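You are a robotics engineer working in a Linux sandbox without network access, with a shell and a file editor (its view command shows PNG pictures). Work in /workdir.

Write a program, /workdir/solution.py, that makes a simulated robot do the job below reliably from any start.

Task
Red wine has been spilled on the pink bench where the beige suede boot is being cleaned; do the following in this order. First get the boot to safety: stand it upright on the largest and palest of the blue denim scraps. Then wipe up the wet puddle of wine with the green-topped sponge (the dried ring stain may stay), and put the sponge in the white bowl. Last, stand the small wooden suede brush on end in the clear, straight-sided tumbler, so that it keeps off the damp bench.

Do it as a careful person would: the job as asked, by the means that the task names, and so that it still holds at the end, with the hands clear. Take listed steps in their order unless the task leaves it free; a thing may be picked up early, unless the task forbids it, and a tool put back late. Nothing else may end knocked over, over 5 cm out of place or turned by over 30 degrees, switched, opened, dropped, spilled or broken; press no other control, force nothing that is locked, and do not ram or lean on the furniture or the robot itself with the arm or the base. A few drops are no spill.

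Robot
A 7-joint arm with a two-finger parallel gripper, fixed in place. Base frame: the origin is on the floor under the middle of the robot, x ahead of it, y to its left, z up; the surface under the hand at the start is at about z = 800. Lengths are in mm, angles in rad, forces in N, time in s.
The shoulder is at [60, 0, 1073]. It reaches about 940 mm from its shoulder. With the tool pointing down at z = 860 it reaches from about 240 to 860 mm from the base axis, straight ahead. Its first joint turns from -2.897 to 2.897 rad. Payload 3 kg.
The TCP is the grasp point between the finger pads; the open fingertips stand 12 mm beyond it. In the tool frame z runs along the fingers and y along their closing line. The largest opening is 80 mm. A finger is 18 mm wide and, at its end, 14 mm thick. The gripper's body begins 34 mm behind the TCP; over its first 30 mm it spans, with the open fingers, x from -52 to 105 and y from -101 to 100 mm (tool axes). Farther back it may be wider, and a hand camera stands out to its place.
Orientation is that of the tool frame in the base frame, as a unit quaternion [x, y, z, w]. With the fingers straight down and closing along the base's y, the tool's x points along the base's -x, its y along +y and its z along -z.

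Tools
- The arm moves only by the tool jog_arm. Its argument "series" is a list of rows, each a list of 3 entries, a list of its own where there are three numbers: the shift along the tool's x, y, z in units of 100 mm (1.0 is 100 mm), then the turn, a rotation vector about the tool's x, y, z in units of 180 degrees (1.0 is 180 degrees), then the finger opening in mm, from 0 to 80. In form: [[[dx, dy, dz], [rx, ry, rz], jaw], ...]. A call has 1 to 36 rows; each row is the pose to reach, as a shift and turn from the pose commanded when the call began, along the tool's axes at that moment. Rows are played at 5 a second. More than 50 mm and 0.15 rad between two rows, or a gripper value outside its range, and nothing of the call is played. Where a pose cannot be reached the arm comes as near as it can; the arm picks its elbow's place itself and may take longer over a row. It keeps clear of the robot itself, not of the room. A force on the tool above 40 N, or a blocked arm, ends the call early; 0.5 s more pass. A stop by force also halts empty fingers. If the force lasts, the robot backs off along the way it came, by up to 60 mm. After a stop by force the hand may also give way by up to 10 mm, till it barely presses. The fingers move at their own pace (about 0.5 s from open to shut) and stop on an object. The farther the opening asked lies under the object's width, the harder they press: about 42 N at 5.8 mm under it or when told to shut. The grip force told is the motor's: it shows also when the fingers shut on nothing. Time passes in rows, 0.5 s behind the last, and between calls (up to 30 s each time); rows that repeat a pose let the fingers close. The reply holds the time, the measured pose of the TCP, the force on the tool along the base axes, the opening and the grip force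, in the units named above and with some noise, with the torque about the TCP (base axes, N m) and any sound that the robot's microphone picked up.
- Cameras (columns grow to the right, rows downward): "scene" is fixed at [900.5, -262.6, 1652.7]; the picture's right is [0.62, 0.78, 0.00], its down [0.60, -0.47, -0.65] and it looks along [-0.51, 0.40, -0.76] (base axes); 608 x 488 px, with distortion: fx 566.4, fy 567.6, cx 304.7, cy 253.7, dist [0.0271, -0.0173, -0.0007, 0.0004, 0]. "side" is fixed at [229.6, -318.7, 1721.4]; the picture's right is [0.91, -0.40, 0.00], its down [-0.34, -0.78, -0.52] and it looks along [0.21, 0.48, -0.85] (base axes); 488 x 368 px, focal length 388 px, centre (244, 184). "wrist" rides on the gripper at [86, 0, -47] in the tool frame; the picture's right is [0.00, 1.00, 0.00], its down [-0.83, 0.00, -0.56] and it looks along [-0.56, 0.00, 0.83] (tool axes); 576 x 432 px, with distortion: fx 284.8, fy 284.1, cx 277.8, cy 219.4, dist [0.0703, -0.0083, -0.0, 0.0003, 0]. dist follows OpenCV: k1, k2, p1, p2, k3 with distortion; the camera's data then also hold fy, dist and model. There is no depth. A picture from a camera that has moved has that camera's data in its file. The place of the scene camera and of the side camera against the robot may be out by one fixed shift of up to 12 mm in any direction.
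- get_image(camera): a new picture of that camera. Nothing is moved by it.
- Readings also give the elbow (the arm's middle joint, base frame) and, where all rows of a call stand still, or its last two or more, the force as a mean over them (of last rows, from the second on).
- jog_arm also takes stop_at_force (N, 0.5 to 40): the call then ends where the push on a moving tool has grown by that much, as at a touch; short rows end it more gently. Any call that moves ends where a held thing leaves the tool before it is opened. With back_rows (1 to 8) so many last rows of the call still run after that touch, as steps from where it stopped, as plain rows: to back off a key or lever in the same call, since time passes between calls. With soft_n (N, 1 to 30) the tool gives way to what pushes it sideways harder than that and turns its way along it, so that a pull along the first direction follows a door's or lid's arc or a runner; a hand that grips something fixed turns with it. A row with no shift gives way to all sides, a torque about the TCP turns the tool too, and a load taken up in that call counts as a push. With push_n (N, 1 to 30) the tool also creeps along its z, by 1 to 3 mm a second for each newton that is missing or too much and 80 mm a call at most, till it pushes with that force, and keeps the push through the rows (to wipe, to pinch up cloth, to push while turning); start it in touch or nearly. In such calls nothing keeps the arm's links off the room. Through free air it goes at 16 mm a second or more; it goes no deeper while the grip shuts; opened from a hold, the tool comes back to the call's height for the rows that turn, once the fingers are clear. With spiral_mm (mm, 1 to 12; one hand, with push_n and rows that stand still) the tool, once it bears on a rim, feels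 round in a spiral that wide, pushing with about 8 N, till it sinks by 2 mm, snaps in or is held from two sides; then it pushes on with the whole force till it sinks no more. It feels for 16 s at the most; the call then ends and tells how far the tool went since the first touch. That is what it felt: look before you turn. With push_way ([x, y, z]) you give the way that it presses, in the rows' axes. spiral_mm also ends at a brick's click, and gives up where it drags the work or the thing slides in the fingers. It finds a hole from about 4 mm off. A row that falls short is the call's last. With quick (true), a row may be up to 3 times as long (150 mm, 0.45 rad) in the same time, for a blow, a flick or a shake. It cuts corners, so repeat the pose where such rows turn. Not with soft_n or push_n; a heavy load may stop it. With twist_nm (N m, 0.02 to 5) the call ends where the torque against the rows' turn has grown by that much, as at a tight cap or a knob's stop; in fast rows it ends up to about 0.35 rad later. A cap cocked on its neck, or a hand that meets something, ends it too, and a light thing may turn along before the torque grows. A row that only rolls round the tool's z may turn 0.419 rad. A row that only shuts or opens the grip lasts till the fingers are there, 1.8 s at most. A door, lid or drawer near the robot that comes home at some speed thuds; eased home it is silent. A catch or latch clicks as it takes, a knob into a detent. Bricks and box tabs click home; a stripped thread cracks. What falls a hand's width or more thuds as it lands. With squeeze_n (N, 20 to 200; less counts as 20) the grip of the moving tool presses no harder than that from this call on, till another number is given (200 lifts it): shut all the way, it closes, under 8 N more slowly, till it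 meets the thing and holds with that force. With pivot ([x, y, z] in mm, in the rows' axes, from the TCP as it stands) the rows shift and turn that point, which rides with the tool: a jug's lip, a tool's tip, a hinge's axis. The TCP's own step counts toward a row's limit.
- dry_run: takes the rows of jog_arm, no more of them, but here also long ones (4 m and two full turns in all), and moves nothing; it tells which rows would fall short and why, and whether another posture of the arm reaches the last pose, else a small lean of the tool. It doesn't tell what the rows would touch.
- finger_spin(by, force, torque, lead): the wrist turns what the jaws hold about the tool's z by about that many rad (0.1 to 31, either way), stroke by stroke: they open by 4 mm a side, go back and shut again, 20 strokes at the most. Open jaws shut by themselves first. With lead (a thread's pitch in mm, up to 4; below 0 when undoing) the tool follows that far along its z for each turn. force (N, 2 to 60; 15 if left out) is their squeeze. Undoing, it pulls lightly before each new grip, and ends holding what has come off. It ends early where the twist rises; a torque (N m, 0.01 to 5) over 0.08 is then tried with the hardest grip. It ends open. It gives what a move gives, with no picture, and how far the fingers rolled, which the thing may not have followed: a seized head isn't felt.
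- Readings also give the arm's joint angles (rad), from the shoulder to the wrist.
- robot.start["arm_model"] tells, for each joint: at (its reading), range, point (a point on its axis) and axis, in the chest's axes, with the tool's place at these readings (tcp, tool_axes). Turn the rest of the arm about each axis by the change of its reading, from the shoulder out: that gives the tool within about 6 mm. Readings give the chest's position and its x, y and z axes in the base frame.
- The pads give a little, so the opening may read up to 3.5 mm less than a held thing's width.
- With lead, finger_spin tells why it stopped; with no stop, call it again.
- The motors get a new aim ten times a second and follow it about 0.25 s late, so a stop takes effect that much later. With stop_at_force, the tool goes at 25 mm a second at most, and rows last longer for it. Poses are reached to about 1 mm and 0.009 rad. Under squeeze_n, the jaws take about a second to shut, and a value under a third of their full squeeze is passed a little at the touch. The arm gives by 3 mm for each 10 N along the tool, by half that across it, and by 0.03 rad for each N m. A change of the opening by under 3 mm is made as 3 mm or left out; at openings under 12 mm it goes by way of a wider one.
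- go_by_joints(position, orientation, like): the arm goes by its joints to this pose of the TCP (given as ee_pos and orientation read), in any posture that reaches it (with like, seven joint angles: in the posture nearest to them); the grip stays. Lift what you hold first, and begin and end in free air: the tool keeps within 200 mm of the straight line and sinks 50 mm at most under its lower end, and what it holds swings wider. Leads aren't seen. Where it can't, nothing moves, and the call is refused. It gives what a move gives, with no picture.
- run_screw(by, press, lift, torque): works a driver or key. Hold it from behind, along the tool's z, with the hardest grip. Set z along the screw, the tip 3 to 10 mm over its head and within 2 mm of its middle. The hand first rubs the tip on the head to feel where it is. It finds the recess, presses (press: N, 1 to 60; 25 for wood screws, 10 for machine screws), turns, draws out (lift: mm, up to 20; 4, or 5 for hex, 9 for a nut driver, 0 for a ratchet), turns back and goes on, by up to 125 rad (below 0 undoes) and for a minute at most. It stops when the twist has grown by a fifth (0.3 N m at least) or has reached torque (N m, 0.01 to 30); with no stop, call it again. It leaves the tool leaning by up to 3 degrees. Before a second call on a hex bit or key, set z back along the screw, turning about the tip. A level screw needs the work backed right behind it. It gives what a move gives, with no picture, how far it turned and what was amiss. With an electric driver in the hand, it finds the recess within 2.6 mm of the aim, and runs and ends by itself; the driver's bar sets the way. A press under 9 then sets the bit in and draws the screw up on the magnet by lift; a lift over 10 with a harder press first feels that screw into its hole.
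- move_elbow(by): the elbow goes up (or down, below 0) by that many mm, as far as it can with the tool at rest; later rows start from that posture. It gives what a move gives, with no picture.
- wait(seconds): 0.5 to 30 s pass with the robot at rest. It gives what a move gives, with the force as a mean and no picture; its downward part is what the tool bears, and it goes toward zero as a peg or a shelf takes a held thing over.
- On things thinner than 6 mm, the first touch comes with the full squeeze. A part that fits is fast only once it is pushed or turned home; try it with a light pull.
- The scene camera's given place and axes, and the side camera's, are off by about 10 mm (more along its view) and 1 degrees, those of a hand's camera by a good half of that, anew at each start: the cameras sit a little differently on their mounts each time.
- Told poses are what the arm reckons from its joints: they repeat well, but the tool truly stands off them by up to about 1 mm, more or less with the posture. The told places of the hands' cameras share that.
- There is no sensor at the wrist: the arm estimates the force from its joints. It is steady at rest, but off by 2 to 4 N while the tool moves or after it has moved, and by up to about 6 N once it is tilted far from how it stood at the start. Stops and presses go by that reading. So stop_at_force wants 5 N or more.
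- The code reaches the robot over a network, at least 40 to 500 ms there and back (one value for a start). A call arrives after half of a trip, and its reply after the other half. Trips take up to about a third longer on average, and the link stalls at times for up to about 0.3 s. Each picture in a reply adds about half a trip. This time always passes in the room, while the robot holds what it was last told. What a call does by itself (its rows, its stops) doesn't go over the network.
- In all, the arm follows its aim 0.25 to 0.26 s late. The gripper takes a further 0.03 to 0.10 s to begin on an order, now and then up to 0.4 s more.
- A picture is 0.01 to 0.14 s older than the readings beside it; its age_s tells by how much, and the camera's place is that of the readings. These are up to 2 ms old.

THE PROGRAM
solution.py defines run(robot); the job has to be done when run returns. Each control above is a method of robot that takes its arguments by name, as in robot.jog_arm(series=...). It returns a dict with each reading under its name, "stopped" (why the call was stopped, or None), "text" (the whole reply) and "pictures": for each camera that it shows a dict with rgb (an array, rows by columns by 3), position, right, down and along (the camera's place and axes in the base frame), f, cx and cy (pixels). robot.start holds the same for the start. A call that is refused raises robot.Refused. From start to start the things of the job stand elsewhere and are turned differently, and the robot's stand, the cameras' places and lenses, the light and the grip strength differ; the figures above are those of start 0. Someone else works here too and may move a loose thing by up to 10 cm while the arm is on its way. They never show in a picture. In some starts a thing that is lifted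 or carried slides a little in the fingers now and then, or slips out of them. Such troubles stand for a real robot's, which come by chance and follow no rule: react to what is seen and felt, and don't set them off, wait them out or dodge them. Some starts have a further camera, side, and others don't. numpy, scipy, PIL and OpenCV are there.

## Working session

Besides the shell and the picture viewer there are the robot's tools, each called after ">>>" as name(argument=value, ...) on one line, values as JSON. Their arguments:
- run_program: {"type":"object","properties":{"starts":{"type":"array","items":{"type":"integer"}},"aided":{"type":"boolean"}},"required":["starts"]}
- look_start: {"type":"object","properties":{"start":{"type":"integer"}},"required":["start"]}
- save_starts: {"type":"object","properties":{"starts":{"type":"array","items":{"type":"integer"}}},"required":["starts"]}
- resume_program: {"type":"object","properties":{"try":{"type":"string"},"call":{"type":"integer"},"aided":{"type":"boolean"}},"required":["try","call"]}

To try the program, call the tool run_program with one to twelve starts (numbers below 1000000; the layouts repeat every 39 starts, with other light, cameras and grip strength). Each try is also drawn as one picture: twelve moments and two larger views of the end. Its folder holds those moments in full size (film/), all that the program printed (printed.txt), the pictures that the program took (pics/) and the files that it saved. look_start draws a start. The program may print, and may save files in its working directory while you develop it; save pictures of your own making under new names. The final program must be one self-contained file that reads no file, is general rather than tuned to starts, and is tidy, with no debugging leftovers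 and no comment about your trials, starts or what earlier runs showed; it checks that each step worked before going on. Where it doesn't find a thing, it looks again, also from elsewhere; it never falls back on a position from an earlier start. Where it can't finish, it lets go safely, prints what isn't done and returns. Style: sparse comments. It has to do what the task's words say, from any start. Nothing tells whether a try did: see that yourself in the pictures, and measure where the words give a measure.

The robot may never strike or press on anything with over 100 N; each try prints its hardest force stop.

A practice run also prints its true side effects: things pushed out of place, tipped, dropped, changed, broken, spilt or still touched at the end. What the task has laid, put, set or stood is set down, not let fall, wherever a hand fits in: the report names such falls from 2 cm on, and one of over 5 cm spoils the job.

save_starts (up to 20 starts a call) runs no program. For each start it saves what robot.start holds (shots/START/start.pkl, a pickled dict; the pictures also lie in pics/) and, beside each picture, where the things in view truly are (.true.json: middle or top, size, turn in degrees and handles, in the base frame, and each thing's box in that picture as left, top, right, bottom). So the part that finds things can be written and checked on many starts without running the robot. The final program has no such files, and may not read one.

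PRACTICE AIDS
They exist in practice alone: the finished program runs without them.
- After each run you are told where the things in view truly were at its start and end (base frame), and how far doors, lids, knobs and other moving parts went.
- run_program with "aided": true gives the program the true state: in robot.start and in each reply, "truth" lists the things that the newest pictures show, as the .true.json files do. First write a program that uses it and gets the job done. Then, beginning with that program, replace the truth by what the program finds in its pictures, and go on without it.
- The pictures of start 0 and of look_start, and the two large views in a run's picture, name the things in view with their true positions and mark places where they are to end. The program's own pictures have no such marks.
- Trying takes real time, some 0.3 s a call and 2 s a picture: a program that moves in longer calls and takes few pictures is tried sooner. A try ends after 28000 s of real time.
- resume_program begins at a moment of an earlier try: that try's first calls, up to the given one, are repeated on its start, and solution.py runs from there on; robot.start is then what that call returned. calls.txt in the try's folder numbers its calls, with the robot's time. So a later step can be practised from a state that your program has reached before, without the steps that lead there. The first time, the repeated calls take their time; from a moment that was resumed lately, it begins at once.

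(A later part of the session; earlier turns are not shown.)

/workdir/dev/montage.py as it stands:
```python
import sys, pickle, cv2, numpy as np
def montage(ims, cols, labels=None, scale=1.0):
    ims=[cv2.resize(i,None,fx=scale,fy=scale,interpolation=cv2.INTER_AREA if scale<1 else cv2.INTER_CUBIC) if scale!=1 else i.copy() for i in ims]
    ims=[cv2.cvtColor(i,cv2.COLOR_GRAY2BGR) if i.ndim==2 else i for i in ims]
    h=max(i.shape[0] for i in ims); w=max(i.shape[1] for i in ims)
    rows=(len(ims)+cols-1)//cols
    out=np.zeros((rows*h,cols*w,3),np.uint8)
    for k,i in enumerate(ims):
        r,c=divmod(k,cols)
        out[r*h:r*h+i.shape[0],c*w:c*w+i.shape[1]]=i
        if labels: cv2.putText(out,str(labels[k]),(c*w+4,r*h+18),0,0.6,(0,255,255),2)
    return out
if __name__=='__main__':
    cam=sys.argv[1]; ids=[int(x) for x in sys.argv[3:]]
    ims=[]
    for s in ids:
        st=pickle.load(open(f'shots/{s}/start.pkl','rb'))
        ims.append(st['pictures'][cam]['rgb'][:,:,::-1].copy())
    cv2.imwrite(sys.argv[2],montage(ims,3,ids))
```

```bash
cd /workdir; cat > dev/common.py <<'E'
import json,pickle,glob,numpy as np
def load(s): return pickle.load(open(f'/workdir/shots/{s}/start.pkl','rb'))
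def truth(s):
    T={}
    for f in glob.glob(f'/workdir/shots/{s}/pics/*.true.json'):
        for t in json.load(open(f))['things']: T[t['name']]=t
    return T
E
cd dev; python3 - <<'E'
from common import *
for s in range(39):
    st=load(s); T=truth(s)
    o=[]
    for n in ['suede boot','pale denim scrap','sponge','white bowl','suede brush','tumbler']:
        t=T.get(n)
        if t is None: o.append(n+' none'); continue
        c=t['centre']; o.append('%4d %4d r%3d %4s'%(c[0],c[1],np.hypot(c[0]-60,c[1]),int(t['yaw']) if 'yaw' in t else ''))
    print('%2d'%s,len(st['pictures']),' | '.join(o))
E
cd ..; python3 dev/montage.py scene view/s2.png 10 13 14 16 17 20 21 22 23 24 25 26
```

```text
 0 3  676  -34 r616 -176 |  692  303 r700      |  456  326 r512      |  381  511 r603   94 |  382 -128 r346  126 |  349   -5 r289  108
 1 3  675 -105 r623 -113 |  642  203 r616      |  304  336 r415      |  499  438 r620 -111 |  506  -18 r446  -80 |  495 -215 r485  -52
 2 3  413  519 r627 -147 |  311  668 r713      |   95  484 r485      |  135  783 r786 -147 |  457  123 r415 -176 |  474  276 r497 -167
 3 3  670  -63 r613 -108 |  642  253 r634      |  485  194 r467      |  347  415 r504 -132 |  414 -217 r415   59 |  306 -119 r273 -179
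 4 3  696   23 r636   24 |  692  303 r700      |  353  253 r387      |  407  520 r625   99 |  463 -259 r479  112 |  353  -81 r303  100
 5 3  789  -75 r732  -95 |  742  303 r746      |  550  275 r561      |  521  594 r751   -5 |  396   37 r338 -168 |  611   46 r552 -122
 6 3  608  505 r745  154 |  381  668 r741      |  270  521 r561      |   21  615 r616   97 |  435  419 r562  -22 |  474   88 r423  123
 7 3  595  479 r718   48 |  346  704 r759      |  154  568 r575      |   37  689 r689   53 |  581  178 r550  -44 |  450  305 r495 -136
 8 3  638  -27 r578  176 |  642  303 r656      |  390  342 r475      |  465  530 r667  160 |  382 -249 r407  155 |  301 -102 r261   93
 9 3  441 -506 r633   24 |  633 -275 r635      |  708 -174 r670      |  639  106 r588  -46 |  164 -484 r495 -112 |  303 -319 r401  148
10 3  791  187 r754   45 |  664  456 r756      |  545  329 r586      |  376  484 r578  120 |  802 -178 r763  -58 |  624  -10 r564   25
11 3  571  -88 r518  -58 |  642  253 r634      |  304  264 r359      |  439  458 r594   62 |  353 -159 r333  157 |  330  -45 r273  139
12 3  731   -3 r671   52 |  692  303 r700      |  343  194 r343      |  398  569 r661  117 |  496   28 r436  131 |  421 -186 r406 -159
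13 3  579  347 r624    4 |  311  598 r648      |   78  375 r375      |   53  588 r588  -52 |  556   37 r497  -74 |  333   71 r282 -102
14 3  605  451 r707   27 |  311  739 r780      |  171  567 r577      |    6  778 r779   54 |  562  185 r535  -90 |  351  501 r579  -57
15 3  501  348 r561   79 |  311  668 r713      |  178  552 r564      |  111  762 r763 -151 |  279  225 r313   -4 |  553  138 r511  -41
16 3  565  381 r632 -174 |  275  633 r668      |   74  408 r408      |    2  651 r653 -134 |  434  261 r456  120 |  421   16 r361 -115
17 3  562  370 r623   42 |  311  668 r713      |  150  518 r525      |  144  820 r824   94 |  494   37 r435  110 |  533  170 r502  133
18 3  519  474 r659  128 |  311  739 r780      |  224  592 r614      |   38  785 r785 -177 |  572  129 r528  -88 |  346  240 r373   55
19 3  691  -53 r633 -166 |  692  253 r680      |  560  107 r511      |  446  490 r623  -69 |  436 -351 r514 -172 |  336  -43 r279   37
20 3  570  -43 r511  -98 |  642  253 r634      |  459  267 r480      |  381  479 r576  -78 |  309 -173 r303  175 |  317  -84 r270  -12
21 3  610  497 r741  118 |  381  668 r741      |  204  572 r589      |   11  636 r637 -155 |  617   60 r560  105 |  458  110 r412   61
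22 3  597   55 r539 -157 |  642  253 r634      |  322  261 r369      |  439  481 r612  -14 |  336 -296 r404  -18 |  389 -149 r361 -138
23 3  683  212 r658 -148 |  593  527 r749      |  418  309 r472      |  256  499 r536  -24 |  595   54 r537  -36 |  704  -25 r644 -178
24 3  607  379 r665 -135 |  346  704 r759      |  198  600 r615      |   53  790 r790   25 |  362  346 r459 -110 |  456  185 r437 -130
25 3  481  459 r622  136 |  311  598 r648      |   18  456 r457      |   52  709 r709  135 |  468   65 r413 -106 |  144  262 r275 -162
26 3  679  339 r705  -41 |  523  598 r756      |  339  380 r471      |  307  673 r716   58 |  513  125 r469   18 |  646  -14 r586   57
27 3  510  496 r669   20 |  381  668 r741      |  175  402 r418      |   14  616 r617   68 |  634  331 r662 -135 |  390  286 r436    6
28 3  547  -89 r495  -46 |  642  253 r634      |  349  279 r401      |  582  538 r749   87 |  336  -29 r277 -141 |  320 -188 r320 -139
29 3  666 -194 r636    0 |  642  253 r634      |  416  256 r438      |  355  502 r582   16 |  461 -236 r465  -77 |  394  -65 r340  101
30 3  611  358 r657 -136 |  311  668 r713      |  106  443 r445      |  139  786 r789  -45 |  485  202 r470  -13 |  297  271 r360 -131
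31 3  507  395 r596   23 |  275  704 r736      |   70  573 r573      |   16  759 r760  127 |  443   76 r390   40 |  258  247 r316   77
32 3  722 -100 r669  100 |  692  253 r680      |  460  253 r473      |  372  483 r575  -30 |  470 -186 r450 -158 |  433  -57 r377 -117
33 3  326 -476 r545  131 |  633 -275 r635      |  408  -29 r349      |  628   72 r572  176 |   18 -414 r416  170 |  105 -486 r488  134
34 3  441 -450 r589   24 |  704 -275 r700      |  634  -64 r577      |  701  117 r651   14 |  267 -220 r302   89 |  289 -399 r460  152
35 3  511  490 r665  -28 |  275  704 r736      |  166  547 r557      |   -7  648 r651   71 |  510   84 r457 -148 |  286  522 r568  -65
36 3  599  -92 r546  105 |  692  253 r680      |  346  331 r437      |  409  482 r595  -91 |  412 -349 r495  -57 |  448 -115 r404   77
37 3  586 -105 r536  -35 |  642  203 r616      |  391  184 r378      |  318  357 r440  111 |  436 -350 r513  154 |  383  -73 r331  -49
38 3  565  414 r653  -85 |  311  668 r713      |  137  468 r474      |   -4  563 r566  106 |  477   50 r419 -120 |  394  104 r349 -166
```

View /workdir/view/s2.png

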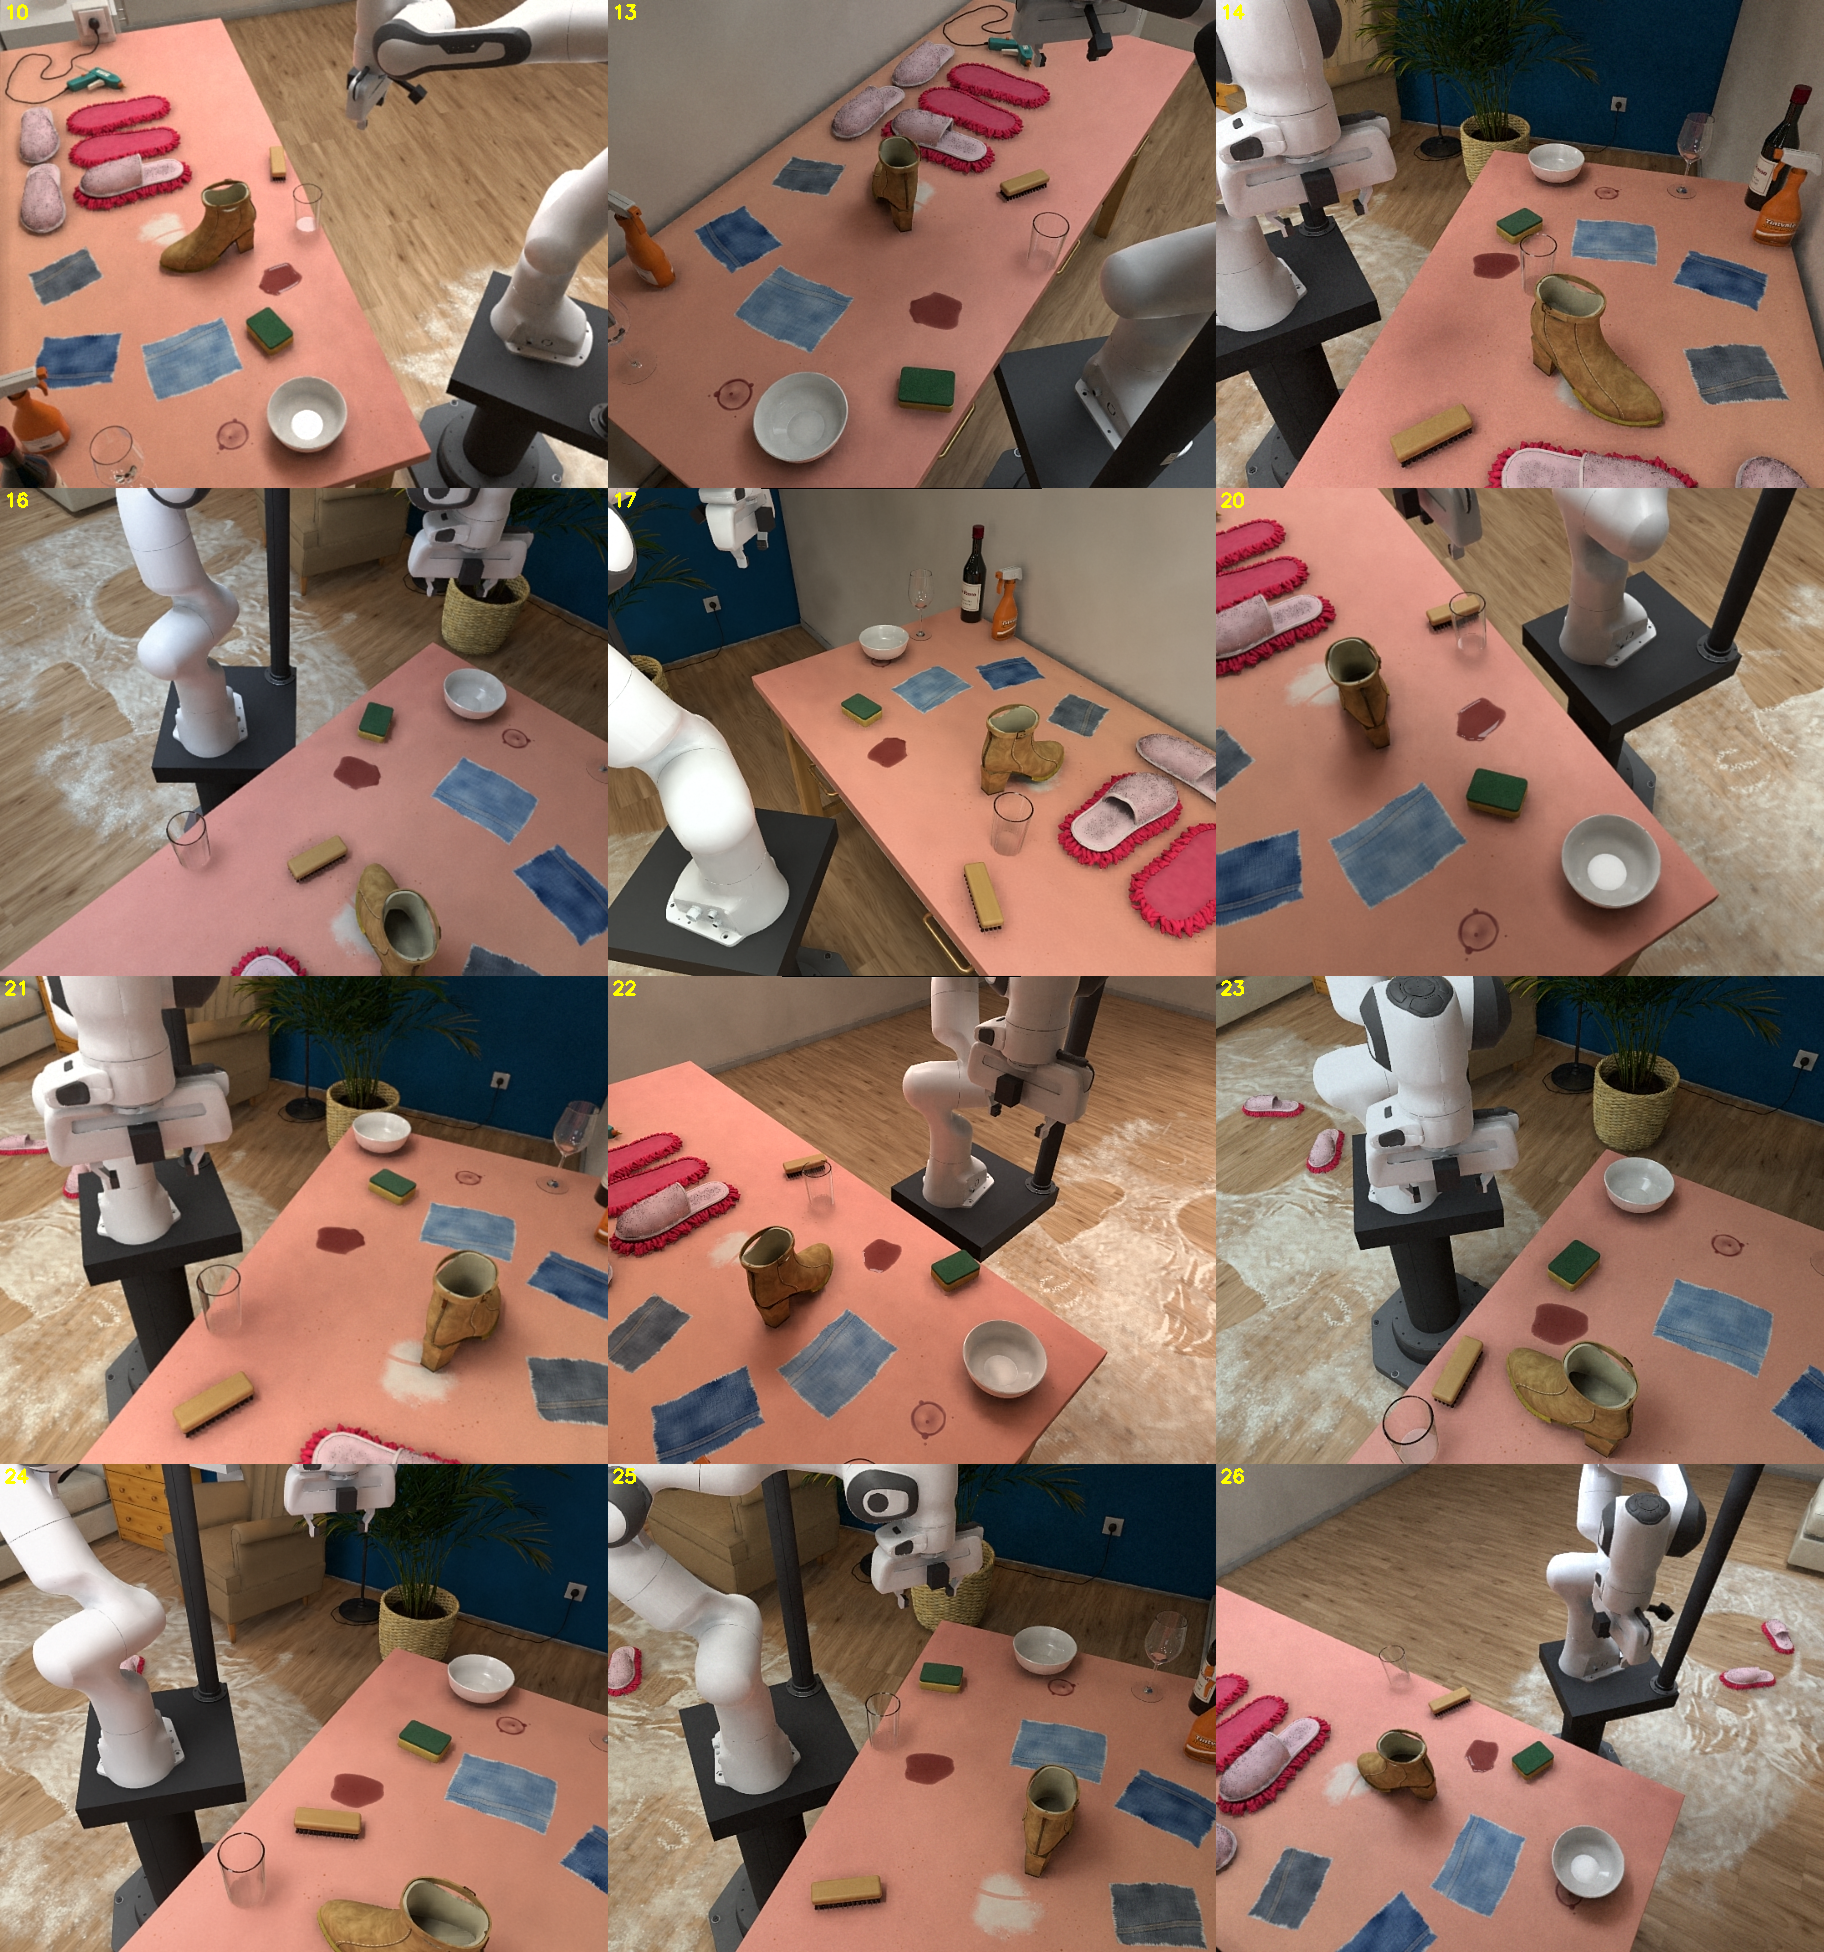

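```bash
cd /workdir; cat > dev/lib0.py <<'E'
import numpy as np, time, pickle, cv2
from scipy.spatial.transform import Rotation as Rot
def down(yaw, tilt=0.0):
    # camera looks toward heading yaw; tilt>0 swings fingers toward heading
    return Rot.from_euler('z',yaw).as_matrix() @ Rot.from_euler('y',-tilt).as_matrix() @ np.diag([-1.,1,-1])
class A:
    def __init__(s, robot):
        s.r=robot; s.jaw=80.; s.take(robot.start); s.log=[]
    def take(s,o):
        s.o=o; s.p=np.array(o['ee_pos'],float); s.R=Rot.from_quat(o['orientation']).as_matrix(); return o
    def rows(s,p,R,jaw,step=45,ang=0.14):
        d=s.R.T@(np.array(p,float)-s.p); w=Rot.from_matrix(s.R.T@R).as_rotvec()
        n=int(max(1,np.ceil(np.linalg.norm(d)/step),np.ceil(np.linalg.norm(w)/ang)))
        return [[list(d*k/n/100),list(w*k/n/np.pi),jaw] for k in range(1,n+1)]
    def go(s,p,R=None,jaw=None,step=45,**kw):
        if R is None: R=s.R
        if jaw is not None: s.jaw=jaw
        t=time.time()
        o=s.take(s.r.jog_arm(series=s.rows(p,R,s.jaw,step),**kw))
        print('go',np.round(p,1),'->',o['ee_pos'],'ang %.3f'%np.linalg.norm(Rot.from_matrix(s.R.T@R).as_rotvec()),'F',o['force'],'T',o['wrist_torque'],'w',o['grip_width'],o['grasp_force'],'q',o['joint angles'],o['stopped'],list(o.get('pictures',{})),'t',o['time_s'],'real %.1f'%(time.time()-t))
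        return o
    def grip(s,jaw,**kw):
        s.jaw=jaw
        o=s.take(s.r.jog_arm(series=[[[0,0,0],[0,0,0],jaw]]*3,**kw)); print('grip',jaw,o['grip_width'],o['grasp_force'],o['force'],o['ee_pos'],o['stopped']); return o
    def pic(s,cam='wrist',tag=''):
        o=s.r.get_image(camera=cam); p=dict(o['pictures'][cam]); p['ee']=(s.p.copy(),s.R.copy()); p['truth']=o.get('truth'); p['tag']=tag; p['cam']=cam
        s.log.append(p); return o
    def save(s): pickle.dump(s.log,open('log.pkl','wb'))
def things(o): return {t['name']:t for t in o['truth']} if isinstance(o['truth'],list) else o['truth']
E
cat dev/lib0.py > solution.py; cat >> solution.py <<'E'
def run(robot):
    a=A(robot)
    print(robot.start['truth'])
    print([m for m in dir(robot) if not m.startswith('_')])
    T=things(robot.start)
    b=np.array(T['suede boot']['centre'])
    o=a.go([b[0]-60,b[1],1150],down(0))
    print(o['text']); print(o.keys())
    o=a.pic(); print(o['text']); print(o.keys())
    o=robot.dry_run(series=[[[0,0,0.3],[0,0,0],80],[[-5,0,0.3],[0,0,0],80]]); print(o)
    for yaw in (0.8,1.57,-0.8,-1.57):
        a.go([b[0]-60*np.cos(yaw),b[1]-60*np.sin(yaw),1100],down(yaw)); a.pic()
    a.go([b[0]+60,b[1],1100],down(0,-0.6)); a.pic()
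    a.go([450,100,950],down(0)); a.pic('scene'); a.pic('side')
    a.go([450,100,950],down(-2.2)); a.pic('scene'); a.pic('side')
    a.save()
E
```

```text
(no output)
```

>>> run_program(starts=[0], aided=true)

```text
start 0: the program ran to its end; ended at 28 s after 19 calls; force stops 0; side effects: sponge was laid on the spill, not wiped over it; picture: runs/003_start0/film.png
truly, at the start (base frame, mm): suede boot middle [676.0, -34.0, 894.0], turned -176.0 degrees; pale denim scrap middle [692.0, 303.0, 801.0], its own corners [[605.0, 216.0, 801.0], [791.0, 236.0, 802.0], [778.0, 384.0, 801.0], [592.0, 364.0, 801.0]], 100% lying open; sponge middle [456.0, 326.0, 816.0]; white bowl middle [381.0, 511.0, 831.0], turned 94.0 degrees; suede brush middle [382.0, -128.0, 816.0], turned 126.0 degrees; tumbler middle [349.0, -5.0, 855.0], turned 108.0 degrees
truly, at the end (base frame, mm): suede boot middle [676.0, -34.0, 894.0], turned -176.0 degrees; pale denim scrap middle [692.0, 303.0, 801.0], its own corners [[605.0, 216.0, 801.0], [791.0, 236.0, 802.0], [778.0, 384.0, 801.0], [592.0, 364.0, 801.0]], 100% lying open; sponge middle [456.0, 326.0, 816.0]; white bowl middle [381.0, 511.0, 831.0], turned 94.0 degrees; suede brush middle [382.0, -128.0, 816.0], turned 126.0 degrees; tumbler middle [349.0, -5.0, 855.0], turned 108.0 degrees
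t', 'centre': [676.0, -34.0, 894.0], 'size': [240.0, 89.0, 189.0], 'yaw': -176.0, 'tilt': 0, 'foot_top_z': [799.0, 989.0]}, {'name': 'pale denim scrap', 'centre': [692.0, 303.0, 801.0], 'corners': [[778.0, 384.0, 801.0], [592.0, 364.0, 801.0], [605.0, 216.0, 801.0], [791.0, 236.0, 802.0]], 'top_z': 803.0, 'own_corners': [[605.0, 216.0, 801.0], [791.0, 236.0, 802.0], [778.0, 384.0, 801.0], [592.0, 364.0, 801.0]], 'lies_open': 1.0}, {'name': 'sponge', 'centre': [456.0, 326.0, 816.0], 'corners': [[429.0, 373.0, 817.0], [403.0, 319.0, 803.0], [483.0, 279.0, 803.0], [509.0, 333.0, 803.0]], 'top_z': 832.0}, {'name': 'white bowl', 'centre': [381.0, 511.0, 831.0], 'size': [150.0, 146.0, 61.0], 'yaw': 94.0, 'tilt': 0, 'foot_top_z': [800.0, 861.0]}, {'name': 'suede brush', 'centre': [382.0, -128.0, 816.0], 'size': [120.0, 40.0, 33.0], 'yaw': 126.0, 'tilt': 0, 'foot_top_z': [800.0, 833.0]}, {'name': 'tumbler', 'centre': [349.0, -5.0, 855.0], 'size': [72.0, 70.0, 110.0], 'yaw': 108.0, 'tilt': 0, 'foot_top_z': [800.0, 910.0]}, {'name': 'left-foot mop slipper', 'centre': [735.0, -295.0, 843.0], 'size': [322.0, 156.0, 86.0], 'yaw': 2.0, 'tilt': 0, 'foot_top_z': [800.0, 886.0]}], 'pictures': {}}
go [ 634.2  -77.  1100. ] -> [634.5, -77.4, 1099.3] ang 0.004 F [0.0, 1.0, 3.3] T [-0.04, 0.12, 0.13] w 80.1 0.0 q [0.127, 0.077, -0.269, 1.902, 0.023, 1.161, -0.948] None [] t 6.3 real 5.1
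go [ 676.  -94. 1100.] -> [675.3, -94.0, 1100.3] ang 0.005 F [-1.8, -0.4, 0.4] T [0.06, -0.2, 0.03] w 80.1 0.1 q [0.052, 0.215, -0.225, 1.721, 0.054, 1.213, -1.761] None [] t 8.7 real 3.8
go [ 634.2    9.  1100. ] -> [634.9, 8.7, 1100.2] ang 0.007 F [-1.4, -0.3, 1.3] T [-0.06, -0.08, 0.13] w 80.1 0.1 q [0.262, 0.063, -0.251, 1.916, 0.012, 1.164, 0.812] None [] t 13.3 real 7.7
go [ 676.   26. 1100.] -> [675.3, 26.2, 1100.0] ang 0.002 F [1.4, -0.6, 0.5] T [0.0, 0.32, 0.12] w 80.1 0.1 q [0.291, 0.195, -0.271, 1.749, 0.056, 1.206, 1.573] None [] t 15.8 real 4.0
go [ 736.  -34. 1100.] -> [720.1, -19.4, 1099.1] ang 0.410 F [-1.6, 0.7, 2.8] T [-0.21, -0.12, 0.0] w 80.1 0.1 q [-0.028, 0.958, -0.099, 0.475, 0.159, 2.178, 0.36] None [] t 19.1 real 6.0
go [450 100 950] -> [449.0, 100.3, 950.3] ang 0.005 F [-0.3, -0.2, 2.5] T [0.0, -0.08, 0.02] w 80.1 0.1 q [0.229, -0.243, 0.024, 2.69, 0.007, 0.691, 0.25] None [] t 22.7 real 6.1
go [450 100 950] -> [450.7, 99.5, 949.9] ang 0.007 F [-0.3, -1.6, 2.8] T [0.09, 0.03, 0.05] w 80.1 0.0 q [-0.73, -0.419, 1.021, 2.656, 0.522, 0.789, 2.068] None [] t 27.5 real 7.6
```

```bash
cd /workdir; ls runs/003_start0 runs/003_start0/*/; cut -c1-900 runs/003_start0/printed.txt | head -50; cat runs/003_start0/calls.txt | cut -c1-200; cat > dev/mpics.py <<'E'
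import sys,glob,cv2
sys.path.insert(0,'/workdir/dev')
from montage import montage
d=sys.argv[1]; pat=sys.argv[2]; cols=int(sys.argv[3]); sc=float(sys.argv[4])
fs=sorted(glob.glob(f'{d}/pics/*{pat}*.png'))
if len(sys.argv)>5:
    idx=eval(sys.argv[5]); fs=[fs[i] for i in idx if i<len(fs)]
cv2.imwrite('/workdir/view/m.png',montage([cv2.imread(f) for f in fs],cols,[f.split('/')[-1][:-4] for f in fs],sc))
E
python3 dev/mpics.py runs/003_start0 wrist 3 1
```

```text
runs/003_start0:
calls.txt
film
film.png
log.pkl
pics
printed.txt
solution.py

runs/003_start0/film/:
00_0s.png
01_6s.png
02_6s.png
03_13s.png
04_13s.png
05_19s.png
06_19s.png
07_23s.png
08_23s.png
09_28s.png
10_28s.png
11_28s.png

runs/003_start0/pics/:
000_scene.json
000_scene.png
000_side.json
000_side.png
000_wrist.json
000_wrist.png
002_wrist.json
002_wrist.png
006_wrist.json
006_wrist.png
008_wrist.json
008_wrist.png
011_wrist.json
011_wrist.png
013_wrist.json
013_wrist.png
016_wrist.json
016_wrist.png
018_scene.json
018_scene.png
019_side.json
019_side.png
021_scene.json
021_scene.png
022_side.json
022_side.png
[{'name': 'suede boot', 'centre': [676.0, -34.0, 894.0], 'size': [240.0, 89.0, 189.0], 'yaw': -176.0, 'tilt': 0, 'foot_top_z': [799.0, 989.0]}, {'name': 'pale denim scrap', 'centre': [692.0, 303.0, 801.0], 'corners': [[778.0, 384.0, 801.0], [592.0, 364.0, 801.0], [605.0, 216.0, 801.0], [791.0, 236.0, 802.0]], 'top_z': 803.0, 'own_corners': [[605.0, 216.0, 801.0], [791.0, 236.0, 802.0], [778.0, 384.0, 801.0], [592.0, 364.0, 801.0]], 'lies_open': 1.0}, {'name': 'sponge', 'centre': [456.0, 326.0, 816.0], 'corners': [[429.0, 373.0, 817.0], [403.0, 319.0, 803.0], [483.0, 279.0, 803.0], [509.0, 333.0, 803.0]], 'top_z': 832.0}, {'name': 'white bowl', 'centre': [381.0, 511.0, 831.0], 'size': [150.0, 146.0,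 61.0], 'yaw': 94.0, 'tilt': 0, 'foot_top_z': [800.0, 861.0]}, {'name': 'suede brush', 'centre': [382.0, -128.0, 816.0], 'size': [120.0, 40.0, 33.0], 'yaw': 126.0, 'tilt': 0, 'foot_top_z': [800
['Refused', 'start']
go [ 616.  -34. 1150.] -> [616.2, -33.3, 1150.3] ang 0.002 F [-1.1, 0.3, 2.2] T [-0.04, -0.03, 0.16] w 80.1 0.0 q [0.187, -0.016, -0.244, 1.881, -0.005, 1.276, -0.056] None [] t 2.9 real 5.0
time_s: 2.9
ee_pos: [616.2, -33.3, 1150.3]
orientation: [0.0, 1.0, -0.001, 0.0]
force: [-1.1, 0.3, 2.2]
wrist_torque: [-0.04, -0.03, 0.16]
grip_width: 80.1
grasp_force: 0.0
joint angles: [0.187, -0.016, -0.244, 1.881, -0.005, 1.276, -0.056]
elbow: [138.0, -6.1, 1390.1]
joints allow a turn about the tool's z of: [2.094, -3.491]
chest position: [-0.1, -0.1, 1072.9]
chest axes: [[1.0, 0.0, 0.0], [0.0, 1.0, 0.0], [0.0, 0.0, 1.0]]
dict_keys(['stopped', 'text', 'time_s', 'ee_pos', 'orientation', 'force', 'wrist_torque', 'grip_width', 'grasp_force', 'joint angles', 'elbow', "joints allow a turn about the tool's z of", 'chest position', 'chest axes', 'truth', 'pictures'])
taken
dict_keys(['stopped', 'text', 'taken', 'truth', 'pictures'])
{'stopped': None, 'text': 'would fall short: row 2 (row 2: the arm is stretched; short by 296.0 mm and 0.0 rad; no clear posture reaches the last pose from here)', 'would fall short': 'row 2 (row 2: the arm is stretched; short by 296.0 mm and 0.0 rad; no clear posture reaches the last pose from here)', 'truth': [{'name': 'suede boot', 'centre': [676.0, -34.0, 894.0], 'size': [240.0, 89.0, 189.0], 'yaw': -176.0, 'tilt': 0, 'foot_top_z': [799.0, 989.0]}, {'name': 'pale denim scrap', 'centre': [692.0, 303.0, 801.0], 'corners': [[778.0, 384.0, 801.0], [592.0, 364.0, 801.0], [605.0, 216.0, 801.0], [791.0, 236.0, 802.0]], 'top_z': 803.0, 'own_corners':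 [[605.0, 216.0, 801.0], [791.0, 236.0, 802.0], [778.0, 384.0, 801.0], [592.0, 364.0, 801.0]], 'lies_open': 1.0}, {'name': 'sponge', 'centre': [456.0, 326.0, 816.0], 'corners': [[429.0, 373.0, 817.0], [403.0, 319.0, 803.0], [483.0, 279.0, 803.0],
go [ 634.2  -77.  1100. ] -> [634.5, -77.4, 1099.3] ang 0.004 F [0.0, 1.0, 3.3] T [-0.04, 0.12, 0.13] w 80.1 0.0 q [0.127, 0.077, -0.269, 1.902, 0.023, 1.161, -0.948] None [] t 6.3 real 5.1
go [ 676.  -94. 1100.] -> [675.3, -94.0, 1100.3] ang 0.005 F [-1.8, -0.4, 0.4] T [0.06, -0.2, 0.03] w 80.1 0.1 q [0.052, 0.215, -0.225, 1.721, 0.054, 1.213, -1.761] None [] t 8.7 real 3.8
go [ 634.2    9.  1100. ] -> [634.9, 8.7, 1100.2] ang 0.007 F [-1.4, -0.3, 1.3] T [-0.06, -0.08, 0.13] w 80.1 0.1 q [0.262, 0.063, -0.251, 1.916, 0.012, 1.164, 0.812] None [] t 13.3 real 7.7
go [ 676.   26. 1100.] -> [675.3, 26.2, 1100.0] ang 0.002 F [1.4, -0.6, 0.5] T [0.0, 0.32, 0.12] w 80.1 0.1 q [0.291, 0.195, -0.271, 1.749, 0.056, 1.206, 1.573] None [] t 15.8 real 4.0
go [ 736.  -34. 1100.] -> [720.1, -19.4, 1099.1] ang 0.410 F [-1.6, 0.7, 2.8] T [-0.21, -0.12, 0.0] w 80.1 0.1 q [-0.028, 0.958, -0.099, 0.475, 0.159, 2.178, 0.36] None [] t 19.1 real 6.0
go [450 100 950] -> [449.0, 100.3, 950.3] ang 0.005 F [-0.3, -0.2, 2.5] T [0.0, -0.08, 0.02] w 80.1 0.1 q [0.229, -0.243, 0.024, 2.69, 0.007, 0.691, 0.25] None [] t 22.7 real 6.1
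go [450 100 950] -> [450.7, 99.5, 949.9] ang 0.007 F [-0.3, -1.6, 2.8] T [0.09, 0.03, 0.05] w 80.1 0.0 q [-0.73, -0.419, 1.021, 2.656, 0.522, 0.789, 2.068] None [] t 27.5 real 7.6
1 2.9 s jog_arm
2 3.1 s get_image
3 3.5 s dry_run
4 6.3 s jog_arm
5 6.6 s get_image
6 8.7 s jog_arm
7 9.0 s get_image
8 13.3 s jog_arm
9 13.6 s get_image
10 15.8 s jog_arm
11 16.1 s get_image
12 19.1 s jog_arm
13 19.4 s get_image
14 22.7 s jog_arm
15 23.0 s get_image
16 23.4 s get_image
17 27.5 s jog_arm
18 27.8 s get_image
19 28.2 s get_image
```

View /workdir/view/m.png

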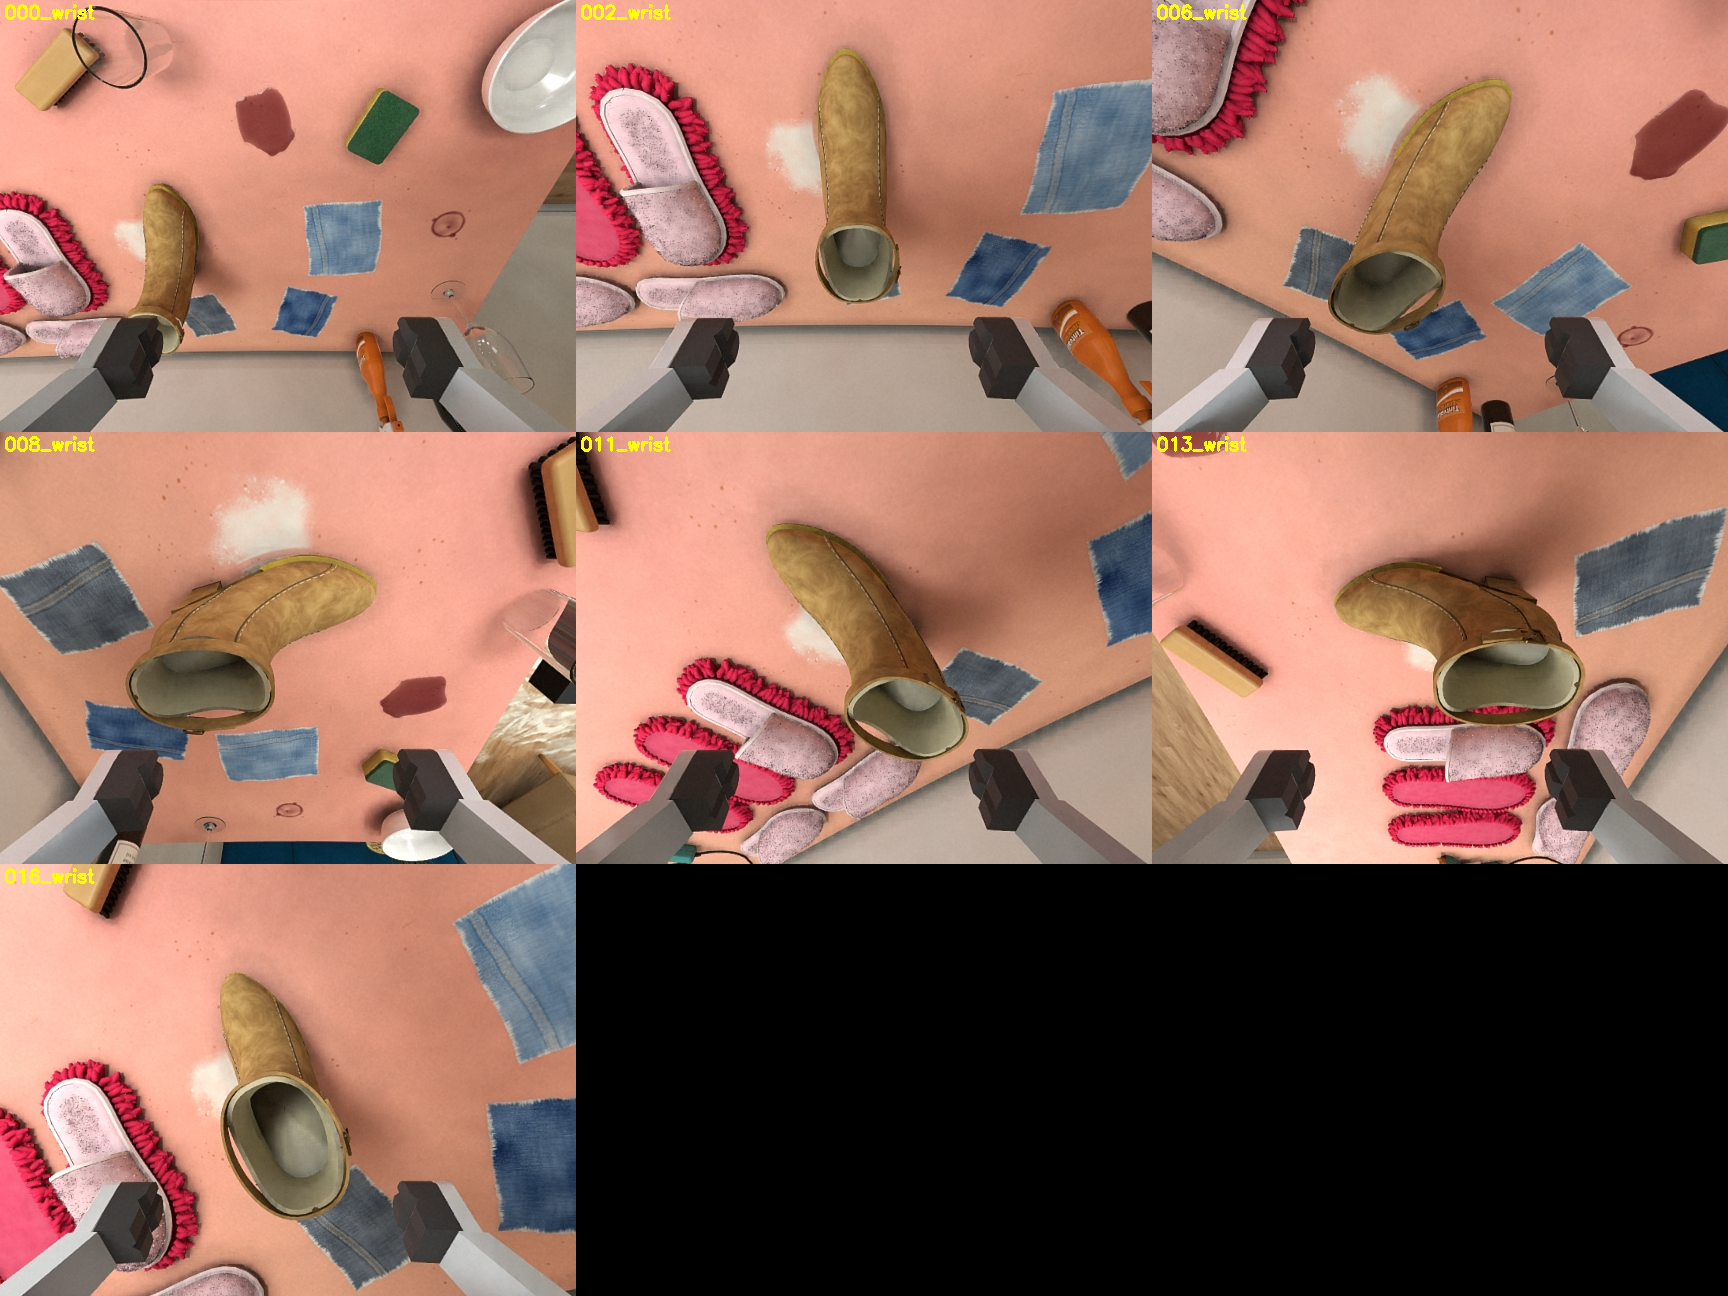

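```bash
cd /workdir; python3 - <<'E'
import cv2,sys
sys.path.insert(0,'dev')
from montage import montage
d='runs/003_start0/pics/'
ims=[cv2.imread(d+'018_scene.png')[60:360,150:450],cv2.imread(d+'021_scene.png')[60:360,150:450],cv2.imread('shots/7/pics/000_scene.png')[0:200,320:520],cv2.imread('shots/10/pics/000_scene.png')[0:200,300:500],cv2.imread('shots/9/pics/000_scene.png')[0:200,170:370],cv2.imread('shots/14/pics/000_scene.png')[260:460,280:480]]
ims=[cv2.resize(i,(540,540),interpolation=cv2.INTER_CUBIC) for i in ims]
cv2.imwrite('view/m.png',montage(ims,3))
E
```

```text
(no output)
```

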